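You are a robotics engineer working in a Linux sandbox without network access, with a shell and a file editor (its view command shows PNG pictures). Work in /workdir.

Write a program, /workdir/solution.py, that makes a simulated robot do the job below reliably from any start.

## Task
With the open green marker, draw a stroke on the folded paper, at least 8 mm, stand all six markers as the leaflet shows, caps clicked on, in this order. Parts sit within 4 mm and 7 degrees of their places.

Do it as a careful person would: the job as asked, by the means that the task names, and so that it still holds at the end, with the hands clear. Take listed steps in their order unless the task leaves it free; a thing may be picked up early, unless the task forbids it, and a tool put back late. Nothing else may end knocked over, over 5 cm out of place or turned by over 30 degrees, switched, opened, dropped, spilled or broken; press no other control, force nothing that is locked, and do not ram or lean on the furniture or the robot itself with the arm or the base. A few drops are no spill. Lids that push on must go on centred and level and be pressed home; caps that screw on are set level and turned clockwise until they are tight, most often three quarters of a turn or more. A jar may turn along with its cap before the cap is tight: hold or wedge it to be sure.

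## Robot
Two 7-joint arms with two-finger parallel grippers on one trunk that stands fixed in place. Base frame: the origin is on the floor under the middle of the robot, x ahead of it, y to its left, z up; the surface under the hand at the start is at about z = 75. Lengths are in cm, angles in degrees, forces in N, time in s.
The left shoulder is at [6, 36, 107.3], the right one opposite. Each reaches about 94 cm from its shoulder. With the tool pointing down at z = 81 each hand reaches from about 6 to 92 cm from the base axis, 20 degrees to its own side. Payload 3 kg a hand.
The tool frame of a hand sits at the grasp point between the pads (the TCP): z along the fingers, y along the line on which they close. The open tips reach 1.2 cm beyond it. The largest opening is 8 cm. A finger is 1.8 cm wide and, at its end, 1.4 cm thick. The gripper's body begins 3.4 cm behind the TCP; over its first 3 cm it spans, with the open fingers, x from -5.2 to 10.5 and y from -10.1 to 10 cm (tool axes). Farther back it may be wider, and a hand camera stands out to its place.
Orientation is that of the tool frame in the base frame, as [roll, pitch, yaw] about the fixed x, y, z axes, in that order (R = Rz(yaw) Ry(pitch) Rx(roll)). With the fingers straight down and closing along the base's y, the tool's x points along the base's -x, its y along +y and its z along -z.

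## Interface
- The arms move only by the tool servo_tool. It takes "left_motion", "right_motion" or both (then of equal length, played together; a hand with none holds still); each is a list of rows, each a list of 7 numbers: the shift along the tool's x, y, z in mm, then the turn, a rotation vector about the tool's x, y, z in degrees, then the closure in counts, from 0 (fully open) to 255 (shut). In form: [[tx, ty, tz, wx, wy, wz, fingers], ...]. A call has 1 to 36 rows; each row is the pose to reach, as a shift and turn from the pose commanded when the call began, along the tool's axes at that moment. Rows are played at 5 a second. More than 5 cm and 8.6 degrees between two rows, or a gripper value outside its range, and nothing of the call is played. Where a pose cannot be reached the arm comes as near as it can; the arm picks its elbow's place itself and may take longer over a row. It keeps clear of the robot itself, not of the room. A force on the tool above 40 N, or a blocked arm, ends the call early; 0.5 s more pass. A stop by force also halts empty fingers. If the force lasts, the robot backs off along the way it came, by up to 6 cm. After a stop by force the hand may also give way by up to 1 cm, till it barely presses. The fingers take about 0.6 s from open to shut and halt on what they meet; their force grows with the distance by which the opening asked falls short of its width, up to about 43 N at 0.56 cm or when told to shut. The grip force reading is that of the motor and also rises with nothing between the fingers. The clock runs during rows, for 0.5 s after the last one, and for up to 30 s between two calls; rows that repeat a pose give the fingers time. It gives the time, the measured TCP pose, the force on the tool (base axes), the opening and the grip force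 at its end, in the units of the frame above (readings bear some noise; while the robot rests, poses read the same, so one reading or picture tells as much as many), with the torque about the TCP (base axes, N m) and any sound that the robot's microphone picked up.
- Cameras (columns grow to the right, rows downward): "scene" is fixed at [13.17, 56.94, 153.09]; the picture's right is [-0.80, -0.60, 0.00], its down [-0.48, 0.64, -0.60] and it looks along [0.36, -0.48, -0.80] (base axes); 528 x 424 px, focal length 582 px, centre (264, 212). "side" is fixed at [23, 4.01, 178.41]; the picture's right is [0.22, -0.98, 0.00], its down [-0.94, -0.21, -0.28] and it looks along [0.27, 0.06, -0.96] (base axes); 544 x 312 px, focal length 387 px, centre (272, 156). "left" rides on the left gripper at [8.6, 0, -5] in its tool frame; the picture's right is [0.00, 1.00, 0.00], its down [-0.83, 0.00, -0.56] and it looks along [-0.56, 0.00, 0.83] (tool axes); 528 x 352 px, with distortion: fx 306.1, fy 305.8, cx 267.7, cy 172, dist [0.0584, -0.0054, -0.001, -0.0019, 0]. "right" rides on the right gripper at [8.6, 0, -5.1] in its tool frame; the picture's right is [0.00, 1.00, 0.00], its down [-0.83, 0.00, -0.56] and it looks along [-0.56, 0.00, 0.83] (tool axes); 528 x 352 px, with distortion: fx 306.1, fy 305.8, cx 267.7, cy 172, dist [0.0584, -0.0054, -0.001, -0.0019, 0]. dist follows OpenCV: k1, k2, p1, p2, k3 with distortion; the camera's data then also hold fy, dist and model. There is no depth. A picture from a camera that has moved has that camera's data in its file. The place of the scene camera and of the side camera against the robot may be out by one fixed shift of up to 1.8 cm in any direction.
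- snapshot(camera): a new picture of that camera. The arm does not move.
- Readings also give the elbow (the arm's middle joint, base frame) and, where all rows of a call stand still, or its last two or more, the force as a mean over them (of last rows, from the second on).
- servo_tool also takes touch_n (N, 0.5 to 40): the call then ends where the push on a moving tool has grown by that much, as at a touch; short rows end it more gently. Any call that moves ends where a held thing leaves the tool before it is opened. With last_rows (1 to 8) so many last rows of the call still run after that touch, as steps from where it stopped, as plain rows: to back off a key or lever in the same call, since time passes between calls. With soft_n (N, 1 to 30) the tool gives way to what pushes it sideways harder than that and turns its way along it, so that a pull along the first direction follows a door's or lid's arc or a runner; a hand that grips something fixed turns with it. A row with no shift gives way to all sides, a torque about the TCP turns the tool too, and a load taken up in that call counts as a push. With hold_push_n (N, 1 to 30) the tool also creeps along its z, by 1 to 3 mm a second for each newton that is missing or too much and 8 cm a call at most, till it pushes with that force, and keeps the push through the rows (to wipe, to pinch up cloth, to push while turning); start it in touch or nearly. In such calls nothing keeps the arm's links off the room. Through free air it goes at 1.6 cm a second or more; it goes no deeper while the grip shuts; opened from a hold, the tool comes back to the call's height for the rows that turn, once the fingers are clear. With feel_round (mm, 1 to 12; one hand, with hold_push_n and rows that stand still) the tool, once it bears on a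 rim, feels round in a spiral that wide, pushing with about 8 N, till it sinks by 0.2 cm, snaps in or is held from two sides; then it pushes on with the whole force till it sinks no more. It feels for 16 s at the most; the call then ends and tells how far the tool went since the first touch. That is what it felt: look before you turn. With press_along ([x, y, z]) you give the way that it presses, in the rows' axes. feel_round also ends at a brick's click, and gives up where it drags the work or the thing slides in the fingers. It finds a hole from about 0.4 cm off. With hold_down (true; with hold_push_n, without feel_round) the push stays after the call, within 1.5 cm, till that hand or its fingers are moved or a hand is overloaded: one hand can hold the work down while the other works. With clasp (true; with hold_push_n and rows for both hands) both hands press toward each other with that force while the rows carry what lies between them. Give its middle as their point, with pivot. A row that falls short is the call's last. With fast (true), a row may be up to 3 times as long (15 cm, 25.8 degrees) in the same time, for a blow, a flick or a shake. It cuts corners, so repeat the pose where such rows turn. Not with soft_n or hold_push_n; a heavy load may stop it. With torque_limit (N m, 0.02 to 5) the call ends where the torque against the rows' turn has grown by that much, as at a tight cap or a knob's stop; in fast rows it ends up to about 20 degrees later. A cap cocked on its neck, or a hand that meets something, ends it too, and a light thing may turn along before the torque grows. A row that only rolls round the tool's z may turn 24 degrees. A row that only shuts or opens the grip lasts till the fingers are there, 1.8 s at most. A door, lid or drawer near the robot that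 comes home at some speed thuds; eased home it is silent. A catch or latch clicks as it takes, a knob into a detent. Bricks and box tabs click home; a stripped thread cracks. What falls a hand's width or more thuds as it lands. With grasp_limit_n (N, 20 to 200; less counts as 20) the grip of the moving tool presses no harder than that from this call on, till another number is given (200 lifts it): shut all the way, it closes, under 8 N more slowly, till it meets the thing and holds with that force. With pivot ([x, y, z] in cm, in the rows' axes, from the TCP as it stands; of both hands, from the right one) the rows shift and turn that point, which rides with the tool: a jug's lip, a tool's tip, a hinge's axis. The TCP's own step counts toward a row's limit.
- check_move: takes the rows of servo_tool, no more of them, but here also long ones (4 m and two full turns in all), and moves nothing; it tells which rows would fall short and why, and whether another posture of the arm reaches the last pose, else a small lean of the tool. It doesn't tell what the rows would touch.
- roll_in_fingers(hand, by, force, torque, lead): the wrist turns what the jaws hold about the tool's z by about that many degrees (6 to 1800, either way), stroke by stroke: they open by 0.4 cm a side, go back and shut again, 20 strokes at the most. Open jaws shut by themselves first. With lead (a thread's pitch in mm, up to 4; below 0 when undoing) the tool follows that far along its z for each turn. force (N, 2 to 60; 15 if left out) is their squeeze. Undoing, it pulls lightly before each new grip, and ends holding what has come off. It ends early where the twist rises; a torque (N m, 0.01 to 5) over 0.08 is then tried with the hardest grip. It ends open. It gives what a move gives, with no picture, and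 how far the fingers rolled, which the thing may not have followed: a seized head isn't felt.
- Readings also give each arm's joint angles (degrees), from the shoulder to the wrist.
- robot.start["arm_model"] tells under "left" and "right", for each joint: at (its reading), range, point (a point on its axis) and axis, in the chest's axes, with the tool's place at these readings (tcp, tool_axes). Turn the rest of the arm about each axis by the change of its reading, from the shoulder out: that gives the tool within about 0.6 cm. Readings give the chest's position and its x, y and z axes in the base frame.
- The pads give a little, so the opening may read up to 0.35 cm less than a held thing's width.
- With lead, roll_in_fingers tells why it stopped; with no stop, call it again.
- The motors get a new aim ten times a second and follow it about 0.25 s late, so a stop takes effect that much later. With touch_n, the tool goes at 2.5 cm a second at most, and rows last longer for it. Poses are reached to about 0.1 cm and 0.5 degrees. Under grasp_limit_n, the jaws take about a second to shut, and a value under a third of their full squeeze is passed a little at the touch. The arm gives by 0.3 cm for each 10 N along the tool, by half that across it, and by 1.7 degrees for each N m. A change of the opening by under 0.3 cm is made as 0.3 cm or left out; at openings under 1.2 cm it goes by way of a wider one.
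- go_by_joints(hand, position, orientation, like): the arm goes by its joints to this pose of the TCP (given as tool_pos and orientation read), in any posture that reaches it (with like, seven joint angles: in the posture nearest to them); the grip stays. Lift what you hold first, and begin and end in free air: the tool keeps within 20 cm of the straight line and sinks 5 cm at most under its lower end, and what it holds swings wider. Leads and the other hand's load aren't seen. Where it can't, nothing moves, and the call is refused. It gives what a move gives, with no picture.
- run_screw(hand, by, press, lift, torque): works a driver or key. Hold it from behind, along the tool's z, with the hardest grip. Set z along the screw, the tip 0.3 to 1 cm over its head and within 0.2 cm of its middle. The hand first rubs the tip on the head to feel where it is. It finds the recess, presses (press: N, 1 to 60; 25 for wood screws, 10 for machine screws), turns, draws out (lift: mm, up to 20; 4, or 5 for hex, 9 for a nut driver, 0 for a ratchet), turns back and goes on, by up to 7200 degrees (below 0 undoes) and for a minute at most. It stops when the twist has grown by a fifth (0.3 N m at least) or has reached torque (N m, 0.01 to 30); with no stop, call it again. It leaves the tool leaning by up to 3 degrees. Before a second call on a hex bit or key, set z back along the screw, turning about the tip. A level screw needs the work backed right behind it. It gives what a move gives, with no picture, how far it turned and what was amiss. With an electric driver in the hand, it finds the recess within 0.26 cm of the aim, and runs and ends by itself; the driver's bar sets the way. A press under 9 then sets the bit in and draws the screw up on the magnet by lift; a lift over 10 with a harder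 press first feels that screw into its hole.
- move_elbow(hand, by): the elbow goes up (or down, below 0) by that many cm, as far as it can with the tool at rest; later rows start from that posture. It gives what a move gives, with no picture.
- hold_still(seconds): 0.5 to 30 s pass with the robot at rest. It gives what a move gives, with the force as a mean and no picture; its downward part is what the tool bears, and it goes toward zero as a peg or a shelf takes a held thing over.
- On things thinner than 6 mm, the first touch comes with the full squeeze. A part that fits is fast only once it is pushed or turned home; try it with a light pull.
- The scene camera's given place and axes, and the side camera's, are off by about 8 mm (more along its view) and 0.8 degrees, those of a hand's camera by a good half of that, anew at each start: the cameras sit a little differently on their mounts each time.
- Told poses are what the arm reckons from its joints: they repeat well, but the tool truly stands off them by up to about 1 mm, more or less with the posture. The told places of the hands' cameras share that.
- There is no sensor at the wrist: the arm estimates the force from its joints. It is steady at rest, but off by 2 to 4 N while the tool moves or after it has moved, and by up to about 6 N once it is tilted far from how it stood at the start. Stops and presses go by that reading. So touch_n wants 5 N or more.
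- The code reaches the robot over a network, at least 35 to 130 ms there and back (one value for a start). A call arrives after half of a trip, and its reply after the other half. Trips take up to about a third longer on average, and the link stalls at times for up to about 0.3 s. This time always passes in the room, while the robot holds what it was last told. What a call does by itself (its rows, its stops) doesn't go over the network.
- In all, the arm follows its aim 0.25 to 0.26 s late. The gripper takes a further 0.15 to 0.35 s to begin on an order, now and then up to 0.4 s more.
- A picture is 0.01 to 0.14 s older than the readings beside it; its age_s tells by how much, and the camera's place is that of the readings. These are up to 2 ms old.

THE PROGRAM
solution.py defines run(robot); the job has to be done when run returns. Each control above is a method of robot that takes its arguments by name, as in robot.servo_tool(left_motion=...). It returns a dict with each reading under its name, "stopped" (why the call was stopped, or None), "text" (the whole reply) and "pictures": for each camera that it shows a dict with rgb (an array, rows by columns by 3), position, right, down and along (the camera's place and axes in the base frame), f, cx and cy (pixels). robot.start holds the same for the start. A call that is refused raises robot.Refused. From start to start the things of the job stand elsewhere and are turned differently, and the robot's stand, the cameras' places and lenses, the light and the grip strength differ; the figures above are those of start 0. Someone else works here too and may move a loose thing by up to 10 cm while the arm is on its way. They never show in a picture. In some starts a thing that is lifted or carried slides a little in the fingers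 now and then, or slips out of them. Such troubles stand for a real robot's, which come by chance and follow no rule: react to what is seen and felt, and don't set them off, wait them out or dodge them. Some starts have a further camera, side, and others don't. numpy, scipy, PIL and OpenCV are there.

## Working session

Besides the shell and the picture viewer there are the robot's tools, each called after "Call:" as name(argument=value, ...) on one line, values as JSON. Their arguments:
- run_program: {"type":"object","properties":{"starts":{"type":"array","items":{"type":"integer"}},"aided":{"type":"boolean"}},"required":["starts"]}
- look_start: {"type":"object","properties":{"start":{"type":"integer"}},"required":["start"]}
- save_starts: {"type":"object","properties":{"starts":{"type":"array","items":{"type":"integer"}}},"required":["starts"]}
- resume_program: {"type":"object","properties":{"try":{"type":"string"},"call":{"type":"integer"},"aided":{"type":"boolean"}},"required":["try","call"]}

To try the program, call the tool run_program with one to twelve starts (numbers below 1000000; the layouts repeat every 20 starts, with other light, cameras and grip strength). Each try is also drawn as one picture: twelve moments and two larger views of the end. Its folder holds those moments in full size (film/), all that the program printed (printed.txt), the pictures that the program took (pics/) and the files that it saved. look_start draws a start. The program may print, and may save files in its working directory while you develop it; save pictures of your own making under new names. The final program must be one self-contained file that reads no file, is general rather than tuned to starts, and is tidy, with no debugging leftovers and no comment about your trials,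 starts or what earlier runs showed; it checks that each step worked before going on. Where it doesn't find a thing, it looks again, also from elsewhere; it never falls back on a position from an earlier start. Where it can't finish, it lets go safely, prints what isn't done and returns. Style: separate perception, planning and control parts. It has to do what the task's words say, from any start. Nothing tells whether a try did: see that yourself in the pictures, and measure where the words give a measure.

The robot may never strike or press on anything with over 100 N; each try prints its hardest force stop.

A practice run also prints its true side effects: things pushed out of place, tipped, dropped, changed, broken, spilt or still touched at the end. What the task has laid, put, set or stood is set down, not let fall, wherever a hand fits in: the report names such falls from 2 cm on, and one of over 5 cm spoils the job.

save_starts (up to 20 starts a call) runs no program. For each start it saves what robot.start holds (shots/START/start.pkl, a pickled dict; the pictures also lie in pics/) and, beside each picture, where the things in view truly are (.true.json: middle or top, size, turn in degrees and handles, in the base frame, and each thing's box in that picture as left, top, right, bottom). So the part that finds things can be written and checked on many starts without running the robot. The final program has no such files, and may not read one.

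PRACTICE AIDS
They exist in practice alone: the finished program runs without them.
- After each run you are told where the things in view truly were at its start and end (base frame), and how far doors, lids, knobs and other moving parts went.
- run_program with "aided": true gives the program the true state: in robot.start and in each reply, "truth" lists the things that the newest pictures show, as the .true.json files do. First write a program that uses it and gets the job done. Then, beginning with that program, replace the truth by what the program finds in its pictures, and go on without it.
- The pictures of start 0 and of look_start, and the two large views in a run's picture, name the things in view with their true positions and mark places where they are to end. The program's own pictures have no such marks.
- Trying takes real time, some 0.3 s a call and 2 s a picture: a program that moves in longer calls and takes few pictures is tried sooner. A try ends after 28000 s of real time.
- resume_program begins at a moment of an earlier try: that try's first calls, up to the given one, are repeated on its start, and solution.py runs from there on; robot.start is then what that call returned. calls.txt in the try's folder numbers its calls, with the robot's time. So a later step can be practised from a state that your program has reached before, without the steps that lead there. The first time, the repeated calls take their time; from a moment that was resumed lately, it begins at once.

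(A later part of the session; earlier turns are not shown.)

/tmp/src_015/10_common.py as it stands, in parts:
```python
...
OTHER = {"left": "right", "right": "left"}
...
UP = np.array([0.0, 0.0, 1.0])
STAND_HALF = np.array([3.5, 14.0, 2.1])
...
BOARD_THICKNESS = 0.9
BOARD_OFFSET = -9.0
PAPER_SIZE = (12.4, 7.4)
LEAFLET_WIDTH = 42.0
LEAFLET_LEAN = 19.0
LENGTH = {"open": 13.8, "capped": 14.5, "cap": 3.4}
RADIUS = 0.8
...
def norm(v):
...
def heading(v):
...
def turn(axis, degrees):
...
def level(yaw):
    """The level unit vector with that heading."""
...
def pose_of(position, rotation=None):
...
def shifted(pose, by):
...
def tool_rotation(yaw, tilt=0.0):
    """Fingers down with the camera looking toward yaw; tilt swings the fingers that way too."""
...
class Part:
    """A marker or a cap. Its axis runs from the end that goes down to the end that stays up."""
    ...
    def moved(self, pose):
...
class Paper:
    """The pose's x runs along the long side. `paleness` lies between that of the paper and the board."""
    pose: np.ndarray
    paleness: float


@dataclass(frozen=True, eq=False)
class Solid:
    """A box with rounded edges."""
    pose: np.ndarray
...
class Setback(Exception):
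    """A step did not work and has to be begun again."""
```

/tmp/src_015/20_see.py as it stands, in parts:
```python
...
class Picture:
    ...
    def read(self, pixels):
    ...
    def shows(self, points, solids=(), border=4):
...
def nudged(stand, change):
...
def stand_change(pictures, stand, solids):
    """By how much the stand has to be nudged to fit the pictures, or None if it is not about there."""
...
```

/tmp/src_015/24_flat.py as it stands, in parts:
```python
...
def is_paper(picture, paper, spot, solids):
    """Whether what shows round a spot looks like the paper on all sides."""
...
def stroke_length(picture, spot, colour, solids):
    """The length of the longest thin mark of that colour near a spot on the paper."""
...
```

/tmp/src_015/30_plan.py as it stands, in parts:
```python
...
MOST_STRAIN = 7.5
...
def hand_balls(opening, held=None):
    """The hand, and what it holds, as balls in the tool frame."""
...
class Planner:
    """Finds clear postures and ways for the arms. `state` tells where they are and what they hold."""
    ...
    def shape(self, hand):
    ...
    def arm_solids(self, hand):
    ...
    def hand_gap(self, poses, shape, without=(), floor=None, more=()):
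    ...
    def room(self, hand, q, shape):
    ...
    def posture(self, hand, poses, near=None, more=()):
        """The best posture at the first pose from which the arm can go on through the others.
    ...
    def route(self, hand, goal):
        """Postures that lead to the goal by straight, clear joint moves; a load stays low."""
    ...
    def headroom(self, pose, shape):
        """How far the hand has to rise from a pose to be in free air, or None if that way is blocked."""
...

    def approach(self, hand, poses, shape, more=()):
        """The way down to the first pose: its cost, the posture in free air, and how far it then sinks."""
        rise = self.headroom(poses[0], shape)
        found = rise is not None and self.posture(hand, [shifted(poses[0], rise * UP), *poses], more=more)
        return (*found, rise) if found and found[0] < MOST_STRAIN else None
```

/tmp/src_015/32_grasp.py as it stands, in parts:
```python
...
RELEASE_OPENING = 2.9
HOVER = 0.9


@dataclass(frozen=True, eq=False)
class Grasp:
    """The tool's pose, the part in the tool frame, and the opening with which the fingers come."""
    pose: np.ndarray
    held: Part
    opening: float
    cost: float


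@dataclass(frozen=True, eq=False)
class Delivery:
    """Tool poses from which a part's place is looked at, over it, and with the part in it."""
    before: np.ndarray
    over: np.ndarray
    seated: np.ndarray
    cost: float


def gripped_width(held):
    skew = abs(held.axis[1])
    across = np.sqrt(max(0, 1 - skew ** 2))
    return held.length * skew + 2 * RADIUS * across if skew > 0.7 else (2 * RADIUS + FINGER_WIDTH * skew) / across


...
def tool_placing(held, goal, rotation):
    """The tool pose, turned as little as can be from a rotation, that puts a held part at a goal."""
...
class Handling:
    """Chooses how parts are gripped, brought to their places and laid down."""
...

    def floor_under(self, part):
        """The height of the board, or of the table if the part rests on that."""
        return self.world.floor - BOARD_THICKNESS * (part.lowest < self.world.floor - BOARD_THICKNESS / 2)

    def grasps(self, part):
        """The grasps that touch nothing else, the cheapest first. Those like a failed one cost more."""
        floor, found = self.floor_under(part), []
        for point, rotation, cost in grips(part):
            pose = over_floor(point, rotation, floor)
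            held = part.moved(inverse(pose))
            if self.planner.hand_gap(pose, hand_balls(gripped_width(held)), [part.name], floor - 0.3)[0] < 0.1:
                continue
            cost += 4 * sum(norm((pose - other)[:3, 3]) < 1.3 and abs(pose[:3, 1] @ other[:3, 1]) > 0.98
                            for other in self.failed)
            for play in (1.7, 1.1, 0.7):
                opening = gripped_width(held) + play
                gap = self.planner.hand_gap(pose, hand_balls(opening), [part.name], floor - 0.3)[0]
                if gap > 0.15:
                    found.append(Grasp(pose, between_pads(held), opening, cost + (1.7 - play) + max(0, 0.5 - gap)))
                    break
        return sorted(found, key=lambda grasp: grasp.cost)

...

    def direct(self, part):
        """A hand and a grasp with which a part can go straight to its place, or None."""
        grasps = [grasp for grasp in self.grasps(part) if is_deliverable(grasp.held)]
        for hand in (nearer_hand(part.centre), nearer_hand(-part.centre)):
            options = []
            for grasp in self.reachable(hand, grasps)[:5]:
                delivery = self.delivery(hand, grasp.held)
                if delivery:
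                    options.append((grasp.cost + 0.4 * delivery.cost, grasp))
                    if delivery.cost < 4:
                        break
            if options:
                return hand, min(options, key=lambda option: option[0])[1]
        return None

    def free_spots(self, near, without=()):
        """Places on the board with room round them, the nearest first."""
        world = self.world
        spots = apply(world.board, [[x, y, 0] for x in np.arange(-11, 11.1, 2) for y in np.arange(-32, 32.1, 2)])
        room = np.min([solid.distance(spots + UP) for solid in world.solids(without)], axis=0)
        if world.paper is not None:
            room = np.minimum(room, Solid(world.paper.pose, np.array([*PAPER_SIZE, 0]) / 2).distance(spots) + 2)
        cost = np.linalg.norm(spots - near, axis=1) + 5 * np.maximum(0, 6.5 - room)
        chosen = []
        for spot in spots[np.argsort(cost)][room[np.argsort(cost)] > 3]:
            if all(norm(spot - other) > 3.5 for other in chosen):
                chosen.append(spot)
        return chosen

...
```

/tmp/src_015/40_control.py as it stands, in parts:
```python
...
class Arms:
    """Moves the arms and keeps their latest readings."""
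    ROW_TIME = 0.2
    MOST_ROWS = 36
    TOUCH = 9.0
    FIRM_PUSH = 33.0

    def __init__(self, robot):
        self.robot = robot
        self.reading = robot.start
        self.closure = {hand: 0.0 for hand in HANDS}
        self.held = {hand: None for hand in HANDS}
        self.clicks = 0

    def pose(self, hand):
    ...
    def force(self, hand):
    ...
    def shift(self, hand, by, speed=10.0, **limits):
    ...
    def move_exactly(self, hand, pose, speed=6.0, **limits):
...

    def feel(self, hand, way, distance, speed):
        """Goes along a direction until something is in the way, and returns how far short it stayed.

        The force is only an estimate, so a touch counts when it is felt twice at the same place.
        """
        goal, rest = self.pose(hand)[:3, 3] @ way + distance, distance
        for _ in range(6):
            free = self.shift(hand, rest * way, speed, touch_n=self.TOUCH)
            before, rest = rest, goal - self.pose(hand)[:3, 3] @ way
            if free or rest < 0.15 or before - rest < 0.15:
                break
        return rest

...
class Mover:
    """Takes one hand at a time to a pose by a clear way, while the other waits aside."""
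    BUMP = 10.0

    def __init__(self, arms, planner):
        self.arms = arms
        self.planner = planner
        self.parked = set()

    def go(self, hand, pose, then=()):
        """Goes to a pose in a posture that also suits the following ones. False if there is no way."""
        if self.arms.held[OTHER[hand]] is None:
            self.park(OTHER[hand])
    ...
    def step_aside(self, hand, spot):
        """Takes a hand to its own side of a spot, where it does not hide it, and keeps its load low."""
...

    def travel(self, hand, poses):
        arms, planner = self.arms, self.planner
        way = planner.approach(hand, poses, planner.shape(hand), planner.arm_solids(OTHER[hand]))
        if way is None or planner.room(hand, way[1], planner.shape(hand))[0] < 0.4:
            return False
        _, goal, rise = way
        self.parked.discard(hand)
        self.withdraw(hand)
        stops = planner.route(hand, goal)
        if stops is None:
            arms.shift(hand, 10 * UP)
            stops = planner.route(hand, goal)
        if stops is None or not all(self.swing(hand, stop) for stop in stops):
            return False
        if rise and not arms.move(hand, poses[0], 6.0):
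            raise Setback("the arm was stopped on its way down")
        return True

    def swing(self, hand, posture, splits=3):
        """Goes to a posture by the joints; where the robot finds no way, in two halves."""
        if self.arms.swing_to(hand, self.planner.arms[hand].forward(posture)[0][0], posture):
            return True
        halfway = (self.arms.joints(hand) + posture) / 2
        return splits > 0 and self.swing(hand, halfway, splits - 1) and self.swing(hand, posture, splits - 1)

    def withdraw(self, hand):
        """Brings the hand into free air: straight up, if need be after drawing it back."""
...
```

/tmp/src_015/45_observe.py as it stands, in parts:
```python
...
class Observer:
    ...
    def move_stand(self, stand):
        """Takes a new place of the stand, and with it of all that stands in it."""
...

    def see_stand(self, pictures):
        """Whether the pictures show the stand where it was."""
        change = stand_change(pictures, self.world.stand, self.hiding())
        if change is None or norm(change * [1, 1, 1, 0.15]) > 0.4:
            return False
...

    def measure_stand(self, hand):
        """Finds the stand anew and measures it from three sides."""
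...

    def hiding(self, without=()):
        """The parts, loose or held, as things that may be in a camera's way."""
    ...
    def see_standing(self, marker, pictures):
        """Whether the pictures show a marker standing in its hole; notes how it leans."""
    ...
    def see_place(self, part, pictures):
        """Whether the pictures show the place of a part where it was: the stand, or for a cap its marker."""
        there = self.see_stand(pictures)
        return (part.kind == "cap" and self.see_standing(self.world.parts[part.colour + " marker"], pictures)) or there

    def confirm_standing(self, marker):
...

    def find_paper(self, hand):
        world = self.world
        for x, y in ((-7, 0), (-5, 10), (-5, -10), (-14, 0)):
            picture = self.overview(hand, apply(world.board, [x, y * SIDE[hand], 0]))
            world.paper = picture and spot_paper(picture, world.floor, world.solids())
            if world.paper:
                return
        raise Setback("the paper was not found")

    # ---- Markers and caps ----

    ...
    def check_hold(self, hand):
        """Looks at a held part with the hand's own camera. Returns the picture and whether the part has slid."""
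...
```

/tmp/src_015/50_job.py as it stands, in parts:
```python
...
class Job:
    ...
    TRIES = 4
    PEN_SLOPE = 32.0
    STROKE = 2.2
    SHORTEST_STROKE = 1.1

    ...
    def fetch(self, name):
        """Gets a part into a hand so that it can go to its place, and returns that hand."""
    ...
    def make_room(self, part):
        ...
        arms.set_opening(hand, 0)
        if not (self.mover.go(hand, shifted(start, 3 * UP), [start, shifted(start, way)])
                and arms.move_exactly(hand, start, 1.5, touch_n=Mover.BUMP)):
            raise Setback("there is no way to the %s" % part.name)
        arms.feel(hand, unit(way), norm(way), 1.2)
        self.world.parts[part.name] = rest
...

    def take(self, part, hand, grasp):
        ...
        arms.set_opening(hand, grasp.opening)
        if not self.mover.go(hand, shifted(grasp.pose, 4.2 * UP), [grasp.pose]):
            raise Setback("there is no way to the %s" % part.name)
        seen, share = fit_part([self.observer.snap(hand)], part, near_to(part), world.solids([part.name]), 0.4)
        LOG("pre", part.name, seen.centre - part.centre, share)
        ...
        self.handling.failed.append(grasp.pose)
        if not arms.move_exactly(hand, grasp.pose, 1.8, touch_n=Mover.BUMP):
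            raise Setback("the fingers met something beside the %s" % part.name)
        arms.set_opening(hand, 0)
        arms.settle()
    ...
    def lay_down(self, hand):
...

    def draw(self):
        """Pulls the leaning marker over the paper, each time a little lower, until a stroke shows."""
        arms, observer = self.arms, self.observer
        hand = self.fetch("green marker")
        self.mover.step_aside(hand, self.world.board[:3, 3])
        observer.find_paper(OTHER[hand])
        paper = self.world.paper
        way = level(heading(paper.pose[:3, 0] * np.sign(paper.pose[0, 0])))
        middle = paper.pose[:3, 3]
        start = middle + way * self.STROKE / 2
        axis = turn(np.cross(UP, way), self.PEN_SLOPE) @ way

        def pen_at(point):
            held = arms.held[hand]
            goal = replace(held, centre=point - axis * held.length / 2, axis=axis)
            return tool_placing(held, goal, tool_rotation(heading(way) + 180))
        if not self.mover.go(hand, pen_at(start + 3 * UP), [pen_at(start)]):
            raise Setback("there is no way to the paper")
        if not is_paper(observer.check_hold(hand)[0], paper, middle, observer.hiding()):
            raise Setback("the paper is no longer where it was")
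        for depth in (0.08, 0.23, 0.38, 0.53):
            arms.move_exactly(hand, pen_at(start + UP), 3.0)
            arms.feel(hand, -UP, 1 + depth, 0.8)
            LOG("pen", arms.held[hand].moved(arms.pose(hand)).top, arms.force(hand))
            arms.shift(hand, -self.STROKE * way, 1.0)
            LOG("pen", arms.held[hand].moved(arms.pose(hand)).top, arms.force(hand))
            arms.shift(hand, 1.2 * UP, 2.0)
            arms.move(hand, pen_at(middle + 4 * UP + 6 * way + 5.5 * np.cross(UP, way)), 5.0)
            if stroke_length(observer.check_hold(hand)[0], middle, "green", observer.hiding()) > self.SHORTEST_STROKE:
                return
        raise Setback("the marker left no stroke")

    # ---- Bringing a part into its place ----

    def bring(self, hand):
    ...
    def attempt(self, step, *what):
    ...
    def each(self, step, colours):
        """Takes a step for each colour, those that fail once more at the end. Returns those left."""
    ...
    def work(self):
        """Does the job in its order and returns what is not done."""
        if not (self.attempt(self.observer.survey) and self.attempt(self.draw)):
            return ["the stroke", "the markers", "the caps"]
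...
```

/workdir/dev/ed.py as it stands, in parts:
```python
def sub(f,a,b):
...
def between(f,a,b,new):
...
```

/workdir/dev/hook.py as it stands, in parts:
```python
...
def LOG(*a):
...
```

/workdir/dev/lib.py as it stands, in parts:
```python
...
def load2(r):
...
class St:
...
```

View /tmp/a.png

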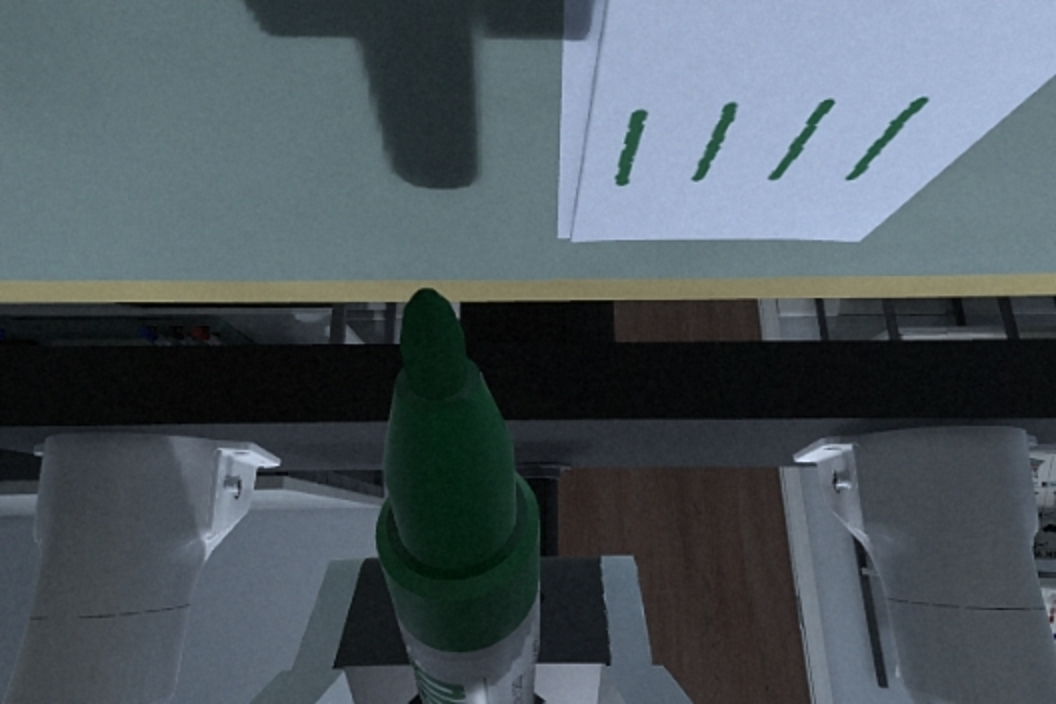

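```bash
cd /workdir && cat > /tmp/e.py <<'E'
exec(open('/workdir/dev/ed.py').read())
sub('32_grasp.py','''HOVER = 0.9
''','''HOVER = 0.9
STROKE_LENGTH = 2.2
''')
sub('32_grasp.py','''def gripped_width(held):''','''@dataclass(frozen=True, eq=False)
class Stroke:
    """The pen points along `way`, down by `slope`, and is pulled back. From `lookout` its camera sees the stroke."""
    middle: np.ndarray
    way: np.ndarray
    slope: float
    lookout: np.ndarray

    @property
    def start(self):
        return self.middle + self.way * STROKE_LENGTH / 2

    def pose(self, held, tip):
        """The tool pose that puts the held pen's tip at a point."""
        axis = turn(np.cross(UP, self.way), self.slope) @ self.way
        goal = replace(held, centre=tip - axis * held.length / 2, axis=axis)
        return tool_placing(held, goal, tool_rotation(heading(self.way) + 180))


def gripped_width(held):''')
sub('32_grasp.py','''    def direct(self, part):''','''    def stroke(self, hand, held):
        """A stroke on the paper that leaves room round the hand and the pen, or None."""
        paper, planner = self.world.paper.pose, self.planner
        yaw = heading(paper[:3, 0] * np.sign(paper[0, 0]))
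        empty, loaded = hand_balls(2 * RADIUS), hand_balls(2 * RADIUS, held)
        for about, along, slope, aside in itertools.product((0, 45, -45, 90, -90, 180), (0, -3, 3), (27, 23, 19, 32), (4.5, -4.5)):
            middle, way = paper[:3, 3] + along * level(yaw), level(yaw + about)
            stroke = Stroke(middle, way, slope, middle + 4.5 * UP + 4 * way + aside * np.cross(UP, way))
            tips = [*np.linspace(stroke.lookout, stroke.start + UP, 5), stroke.start, stroke.start - STROKE_LENGTH * way]
            path = [stroke.pose(held, tip) for tip in tips]
            if (planner.hand_gap(path, empty).min() > 0.6 and planner.hand_gap(path, loaded, floor=0).min() > 1.0
                    and planner.approach(hand, [path[0], path[-1]], loaded)):
                return stroke
        return None

    def direct(self, part):''')
between('50_job.py','    def draw(self):','    # ---- Bringing a part','''    def draw(self):
        """Pulls the leaning marker over the paper, each time a little lower, until a stroke shows."""
        arms, observer = self.arms, self.observer
        hand = self.fetch("green marker")
        self.mover.step_aside(hand, self.world.board[:3, 3])
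        observer.find_paper(OTHER[hand])
        stroke = self.handling.stroke(hand, arms.held[hand])
        if stroke is None:
            self.lay_down(hand)
            raise Setback("there is no room to draw with the marker held like this")

        def pen_at(tip):
            return stroke.pose(arms.held[hand], tip)
        if not self.mover.go(hand, pen_at(stroke.lookout), [pen_at(stroke.start)]):
            raise Setback("there is no way to the paper")
        picture, _ = observer.check_hold(hand)
        for depth in (0.08, 0.23, 0.38):
            if not is_paper(picture, self.world.paper, stroke.middle, observer.hiding()):
                raise Setback("the paper is no longer where it was")
            if self.planner.hand_gap(pen_at(stroke.start - depth * UP), hand_balls(2 * RADIUS))[0] < 0:
                raise Setback("the marker has slid in the fingers")
            arms.creep(hand, pen_at(stroke.start + UP))
            arms.feel(hand, -UP, 1 + depth, 0.8)
            LOG("pen", stroke.slope, arms.held[hand].moved(arms.pose(hand)).top, arms.force(hand))
            arms.feel(hand, -stroke.way, STROKE_LENGTH, 1.0)
            LOG("pen", arms.held[hand].moved(arms.pose(hand)).top, arms.force(hand))
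            arms.shift(hand, 1.5 * UP, 2.0)
            arms.creep(hand, pen_at(stroke.lookout))
            picture, _ = observer.check_hold(hand)
            if stroke_length(picture, stroke.middle, "green", observer.hiding()) > self.SHORTEST_STROKE:
                return
        raise Setback("the marker left no stroke")

''')
sub('50_job.py','''    PEN_SLOPE = 32.0
    STROKE = 2.2
''','')
sub('50_job.py','''        if not (self.mover.go(hand, shifted(start, 3 * UP), [start, shifted(start, way)])
                and arms.move_exactly(hand, start, 1.5, touch_n=Mover.BUMP)):
            raise Setback("there is no way to the %s" % part.name)
''','''        if not self.mover.go(hand, shifted(start, 3 * UP), [start, shifted(start, way)]):
            raise Setback("there is no way to the %s" % part.name)
        arms.creep(hand, start)
''')
sub('50_job.py','''        if not self.mover.go(hand, shifted(grasp.pose, 4.2 * UP), [grasp.pose]):
            raise''','''        if not self.mover.go(hand, shifted(grasp.pose, 4.2 * UP), [grasp.pose]):
            self.handling.failed.append(grasp.pose)
            raise''')
sub('50_job.py','''        if not arms.move_exactly(hand, grasp.pose, 1.8, touch_n=Mover.BUMP):
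            raise Setback("the fingers met something beside the %s" % part.name)
''','''        arms.creep(hand, grasp.pose)
''')
sub('40_control.py','''    TOUCH = 9.0
''','''    TOUCH = 9.0
    BUMP = 10.0
''')
sub('40_control.py','''    BUMP = 10.0

    def __init__(self, arms, planner):''','''
    def __init__(self, arms, planner):''')
sub('40_control.py','''    def feel(self, hand''','''    def creep(self, hand, pose):
        """Goes to a pose close to other things, so slowly that it can stop softly at a touch."""
        if not self.move_exactly(hand, pose, 1.8, touch_n=self.BUMP):
            raise Setback("the %s hand met something on its way" % hand)

    def feel(self, hand''')
between('40_control.py','    def travel(self, hand, poses):','    def swing(self','''    def travel(self, hand, poses):
        """Swings to over the first pose and comes down; where there is no way for that, from higher up."""
        arms, planner = self.arms, self.planner
        for lift in (0, 8):
            way = planner.approach(hand, poses, planner.shape(hand), planner.arm_solids(OTHER[hand]), lift)
            if way is None or planner.room(hand, way[1], planner.shape(hand))[0] < 0.4:
                break
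            _, goal, rise = way
            self.parked.discard(hand)
            self.withdraw(hand)
            if lift:
                arms.shift(hand, lift * UP)
            stops = planner.route(hand, goal)
            if stops is not None and all(self.swing(hand, stop) for stop in stops):
                if rise:
                    arms.creep(hand, poses[0])
                return True
        return False

''')
sub('30_plan.py','''    def approach(self, hand, poses, shape, more=()):
        """The way down to the first pose: its cost, the posture in free air, and how far it then sinks."""
        rise = self.headroom(poses[0], shape)
        found = rise is not None and self.posture(hand, [shifted(poses[0], rise * UP), *poses], more=more)
        return (*found, rise) if found and found[0] < MOST_STRAIN else None''','''    def approach(self, hand, poses, shape, more=(), lift=0.0):
        """The way down to the first pose from `lift` over free air: its cost, first posture and height."""
        rise = self.headroom(poses[0], shape)
        found = rise is not None and self.posture(hand, [shifted(poses[0], (rise + lift) * UP), *poses], more=more)
        return (*found, rise + lift) if found and found[0] < MOST_STRAIN else None''')
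E
python3 /tmp/e.py; cat > /tmp/a.py <<'E'
exec(open('/workdir/dev/lib.py').read())
for r in sorted(glob.glob('/workdir/runs/013*')+glob.glob('/workdir/runs/015*')):
    L=load2(r.split('/')[-1])
    for i,d in enumerate(L):
        if 'find_paper' in d['name']:
            W=d['W'];print(r[-14:],i,d['cam'],stand_change([d['P']],W.stand,[p.solid for p in W.parts.values()]))
E
python3 /tmp/a.py; sed -n '/^def stand_change/,/^def [a-z_]*(.*picture.*cast/p' src/20_see.py | head -50
```

```text
/013_start1019 19 left [ 0.   -0.02 -0.   -0.02]
/013_start1132 20 left [ 0.01  0.   -0.   -0.1 ]
s/013_start120 20 left [ 0.02  0.24  0.   -0.27]
/013_start1255 20 left [ 0.04 -0.02  0.   -0.  ]
s/013_start241 20 left [-0.    0.05  0.   -0.22]
s/013_start362 20 left [ 0.04  0.02  0.   -0.08]
s/013_start488 20 left [ 0.01 -0.02  0.   -0.02]
s/013_start509 18 left [ 0.02  0.07  0.   -0.06]
s/013_start630 20 left [ 0.02 -0.01  0.   -0.03]
s/013_start754 19 left [ 0.02  0.02 -0.   -0.07]
s/013_start876 19 left [-0.01  0.03  0.   -0.07]
s/013_start998 20 left [ 0.01  0.07 -0.   -0.1 ]
ns/015_start21 29 right [ 0.01 -0.04 -0.    0.04]
ns/015_start21 31 right [ 0.01 -0.03 -0.   -0.  ]
ns/015_start24 23 right [ 0.01  0.02 -0.   -0.1 ]
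ns/015_start24 29 right [ 0.89 -0.01  0.    2.33]
ns/015_start26 29 right [ 0.03  0.04  0.   -0.02]
ns/015_start29 23 right [ 0.03 -0.04 -0.   -0.05]
ns/015_start29 25 right [ 0.03 -0.04 -0.   -0.05]
ns/015_start37 24 right [-0.04  0.03  0.   -0.12]
def stand_change(pictures, stand, solids):
    """By how much the stand has to be nudged to fit the pictures, or None if it is not about there."""
    sightings = [(picture, sight_dots(picture, stand, solids, 0.8)) for picture in pictures]
    sightings = [(picture, dots) for picture, dots in sightings if dots]
    if sum(len(dots) for _, dots in sightings) < 2:
        return None

    def errors(x):
        return np.concatenate([dot_errors(nudged(stand, x), *sighting) for sighting in sightings] + [x[2:] * [3, 0.03]])
    fit = least_squares(errors, np.zeros(4), loss="soft_l1", f_scale=0.1)
    return fit.x if np.sqrt(np.mean(fit.fun ** 2)) < 0.15 else None


def colour_cast(pictures, stand):
    spots = apply(stand.pose, [[x, y, 0] for x in (-2.6, -1.8, -1.0) for y in (-9, -4.5, 0, 4.5, 9)])
    seen = np.vstack([p.read(p.project(spots))[p.shows(spots)] for p in pictures])
    return np.median(chroma_of(seen), axis=0) - WOOD
```

```bash
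cd /workdir && cat > /tmp/e.py <<'E'
exec(open('/workdir/dev/ed.py').read())
between('45_observe.py','    def see_stand(self','    def measure_stand','''    def stand_drift(self, pictures):
        """The small change that fits the stand to the pictures. None if they do not show it where it was."""
        change = stand_change(pictures, self.world.stand, self.hiding())
        return change if change is not None and norm(change * [1, 1, 1, 0.15]) < 0.4 else None

''')
sub('45_observe.py','''        there = self.see_stand(pictures)
        return (part.kind == "cap" and self.see_standing(self.world.parts[part.colour + " marker"], pictures)) or there
''','''        drift = self.stand_drift(pictures)
        if drift is not None:
            self.move_stand(nudged(self.world.stand, drift * [0.25, 0.25, 0, 0.15]))
        standing = part.kind == "cap" and self.see_standing(self.world.parts[part.colour + " marker"], pictures)
        return standing or drift is not None
''')
sub('45_observe.py','''    def find_paper(self, hand):
''','''    def find_paper(self, hand):
        """Finds the paper, and makes sure of the stand behind it."""
''')
sub('45_observe.py','''            if world.paper:
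                return
''','''            if world.paper:
                if self.stand_drift([picture]) is None:
                    self.measure_stand(hand)
                return
''')
sub('10_common.py','''    paleness: float

''','''    paleness: float

    def distance(self, points):
        return Solid(self.pose, np.array([*PAPER_SIZE, 0]) / 2).distance(points)

''')
sub('10_common.py','''PAPER_SIZE = (12.4, 7.4)
''','''PAPER_SIZE = (12.4, 7.4)
PAPER_THICKNESS = 0.15
''')
sub('32_grasp.py','Solid(world.paper.pose, np.array([*PAPER_SIZE, 0]) / 2).distance(spots)','world.paper.distance(spots)')
between('32_grasp.py','    def floor_under','    def grasps(','''    def floor_under(self, part):
        """The height of what a part rests on: the table, the board, or the paper."""
        world = self.world
        if part.lowest < world.floor - BOARD_THICKNESS / 2:
            return world.floor - BOARD_THICKNESS
        return world.floor + PAPER_THICKNESS * (world.paper is not None and world.paper.distance(part.centre) < 2.5)

''')
E
python3 /tmp/e.py; grep -n "see_stand\b" src/*.py dev/hook.py; cat > dev/t14.py <<'E'
exec(open('/workdir/dev/lib.py').read())
g=np.random.default_rng(1)
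for r,i in (('015_start24',30),('015_start26',30)):
    d=load2(r)[i];W=d['W'];P0=W.paper;H=Handling(Planner(d['start'],W,St(d['joints'])));stand=Solid(shifted(W.stand.pose, -UP * STAND_HALF[2]), STAND_HALF)
    def go(held,tag):
        t=time.time();s=H.stroke('left',held)
        print(tag,s and (s.middle-W.paper.pose[:3,3],round(heading(s.way)),s.slope,H.planner.hand_gap(s.pose(held,s.start),hand_balls(1.6))),'%.1fs'%(time.time()-t))
    if r.endswith('24'):
      for place,tilt in ((7.5,5),(7.5,8),(7.5,13),(7.5,22),(7.5,-12),(10,5),(10,-12),(5,5),(3,5),(8.4,5)):
        ax=np.array([np.cos(np.radians(tilt)),0,-np.sin(np.radians(tilt))]);go(Part('open','green',ax*(6.9-place),ax),(place,tilt))
    for k in range(9):
        o=level(g.uniform(0,360))*g.uniform(4,10);o[0]=np.clip(o[0],-4,5.5);a=g.uniform(-30,30)
        W.paper=replace(P0,pose=pose_of(P0.pose[:3,3]+o,turn(UP,a)));go(d['held'],(o,round(a)))
E
python3 dev/t14.py
```

```text
(7.5, 5) (array([0., 0., 0.]), 0, 27, array([0.98])) 0.0s
(7.5, 8) (array([0., 0., 0.]), 0, 23, array([0.78])) 0.0s
(7.5, 13) None 0.4s
(7.5, 22) None 0.4s
(7.5, -12) (array([0., 0., 0.]), 0, 27, array([1.56])) 0.0s
(10, 5) None 0.4s
(10, -12) (array([-3.,  0.,  0.]), 0, 32, array([0.67])) 0.1s
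(5, 5) (array([0., 0., 0.]), 0, 27, array([2.11])) 0.0s
(3, 5) (array([0., 0., 0.]), 0, 27, array([3.02])) 0.0s
(8.4, 5) (array([0., 0., 0.]), 0, 23, array([0.72])) 0.0s
(array([-4.  , -0.72,  0.  ]), -21) (array([0., 0., 0.]), -21, 27, array([0.99])) 0.0s
(array([ 5.5 , -1.86,  0.  ]), -5) (array([-2.99,  0.24,  0.  ]), 40, 27, array([0.99])) 0.1s
(array([ 3.03, -5.7 ,  0.  ]), 3) (array([-3.  , -0.16,  0.  ]), 3, 27, array([0.99])) 0.1s
(array([5.5 , 1.47, 0.  ]), 2) (array([-3.  , -0.12,  0.  ]), 47, 27, array([0.99])) 0.1s
(array([-4.  ,  7.66,  0.  ]), -12) (array([0., 0., 0.]), -12, 27, array([0.99])) 0.0s
(array([-4.  ,  1.38,  0.  ]), -6) (array([0., 0., 0.]), -6, 27, array([0.99])) 0.0s
(array([1.61, 5.34, 0.  ]), 15) (array([0., 0., 0.]), 15, 27, array([0.99])) 0.0s
(array([-1.31,  6.79,  0.  ]), 29) (array([0., 0., 0.]), 29, 27, array([0.99])) 0.0s
(array([ 5.5 , -1.99,  0.  ]), 2) (array([-3.  , -0.13,  0.  ]), 47, 27, array([0.99])) 0.1s
(array([-0.83,  4.89,  0.  ]), 28) (array([0., 0., 0.]), 28, 27, array([0.89])) 0.0s
(array([-4.  , -0.47,  0.  ]), 7) (array([0., 0., 0.]), 7, 27, array([0.89])) 0.0s
(array([ 1.28, -7.57,  0.  ]), 25) (array([-2.72, -1.27,  0.  ]), 25, 27, array([0.89])) 0.0s
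(array([5.5 , 1.77, 0.  ]), -2) None 0.4s
(array([5.5, 3. , 0. ]), 21) None 0.5s
(array([-4.  , -3.07,  0.  ]), 20) (array([0., 0., 0.]), 20, 27, array([0.89])) 0.0s
(array([-4.  , -0.42,  0.  ]), 15) (array([0., 0., 0.]), 15, 27, array([0.89])) 0.0s
(array([5.34, 7.15, 0.  ]), 11) None 0.6s
(array([ 1.19, -5.01,  0.  ]), 18) (array([-2.85, -0.93,  0.  ]), 18, 27, array([0.89])) 0.1s
```

```bash
cd /workdir && cat > /tmp/e.py <<'E'
exec(open('/workdir/dev/ed.py').read())
sub('32_grasp.py','STROKE_LENGTH = 2.2\n','STROKE_LENGTH = 2.2\nPEN_LIFT = 4.5\n')
between('32_grasp.py','        for about, along, slope, aside in','            if (planner.hand_gap(path, empty)','''        for about, along, slope, aside in itertools.product((0, 30, -30, 60, -60, 90, -90, 180), (0, -2, -3.8, 3.8),
                                                            (27, 23, 19, 32), (4.5, -4.5)):
            middle, way = paper[:3, 3] + along * level(yaw), level(yaw + about)
            stroke = Stroke(middle, way, slope, middle + PEN_LIFT * UP + 4 * way + aside * np.cross(UP, way))
            tips = [*np.linspace(stroke.lookout, stroke.start + PEN_LIFT * UP, 4), stroke.start, 2 * middle - stroke.start]
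            path = [stroke.pose(held, tip) for tip in tips]
''')
sub('32_grasp.py','floor=0).min() > 1.0','floor=0).min() > 0.8')
sub('50_job.py','''            arms.creep(hand, pen_at(stroke.start + UP))
''','''            arms.creep(hand, pen_at(stroke.start + PEN_LIFT * UP))
            arms.creep(hand, pen_at(stroke.start + UP))
''')
sub('50_job.py','arms.shift(hand, 1.5 * UP, 2.0)\n            arms.creep','arms.shift(hand, PEN_LIFT * UP, 3.0)\n            arms.creep')
sub('50_job.py','def draw(self):','def draw(self, colour):')
sub('50_job.py','self.fetch("green marker")','self.fetch(colour + " marker")')
sub('50_job.py','stroke.middle, "green", ','stroke.middle, colour, ')
sub('50_job.py','if not (self.attempt(self.observer.survey) and self.attempt(self.draw)):','if not self.attempt(self.observer.survey) or self.each(self.draw, ["green"]):')
E
python3 /tmp/e.py; python3 dev/t14.py | tail -18; sed -i 's/_F\[.paper.\]=1;o=_off(2,9)/_F["paper"]=1;o=level(_F["rng"].uniform(-70,70))*_F["rng"].uniform(2,9)/' dev/faults.py; dev/build.sh dev/hook.py dev/faults.py
```

```text
(array([-4.  , -0.72,  0.  ]), -21) (array([0., 0., 0.]), -21, 27, array([0.99])) 0.0s
(array([ 5.5 , -1.86,  0.  ]), -5) (array([-3.79,  0.3 ,  0.  ]), -5, 27, array([0.93])) 0.1s
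(array([ 3.03, -5.7 ,  0.  ]), 3) (array([-2. , -0.1,  0. ]), 3, 27, array([0.99])) 0.1s
(array([5.5 , 1.47, 0.  ]), 2) (array([-3.8 , -0.15,  0.  ]), 2, 27, array([0.92])) 0.1s
(array([-4.  ,  7.66,  0.  ]), -12) (array([0., 0., 0.]), -12, 27, array([0.99])) 0.1s
(array([-4.  ,  1.38,  0.  ]), -6) (array([0., 0., 0.]), -6, 27, array([0.99])) 0.1s
(array([1.61, 5.34, 0.  ]), 15) (array([0., 0., 0.]), 15, 27, array([0.99])) 0.1s
(array([-1.31,  6.79,  0.  ]), 29) (array([0., 0., 0.]), 29, 27, array([0.99])) 0.1s
(array([ 5.5 , -1.99,  0.  ]), 2) (array([-3.8 , -0.16,  0.  ]), 2, 27, array([0.92])) 0.1s
(array([-0.83,  4.89,  0.  ]), 28) (array([0., 0., 0.]), 28, 27, array([0.89])) 0.0s
(array([-4.  , -0.47,  0.  ]), 7) (array([0., 0., 0.]), 7, 27, array([0.89])) 0.0s
(array([ 1.28, -7.57,  0.  ]), 25) (array([-1.81, -0.85,  0.  ]), 25, 23, array([0.95])) 0.1s
(array([5.5 , 1.77, 0.  ]), -2) None 0.9s
(array([5.5, 3. , 0. ]), 21) None 0.9s
(array([-4.  , -3.07,  0.  ]), 20) (array([0., 0., 0.]), 20, 27, array([0.89])) 0.0s
(array([-4.  , -0.42,  0.  ]), 15) (array([0., 0., 0.]), 15, 27, array([0.89])) 0.1s
(array([5.34, 7.15, 0.  ]), 11) None 0.9s
(array([ 1.19, -5.01,  0.  ]), 18) (array([-1.9 , -0.62,  0.  ]), 18, 23, array([0.83])) 0.1s
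2316 solution.py
```

```bash
cd /workdir && cat > /tmp/a.py <<'E'
exec(open('/workdir/dev/lib.py').read())
d=load2('015_start26')[30];print(d['W'].paper.pose[:3,3],d['W'].stand.pose[:3,3])
E
python3 /tmp/a.py
```

```text
[45.11  0.46 75.92] [58.01  0.99 80.12]
```

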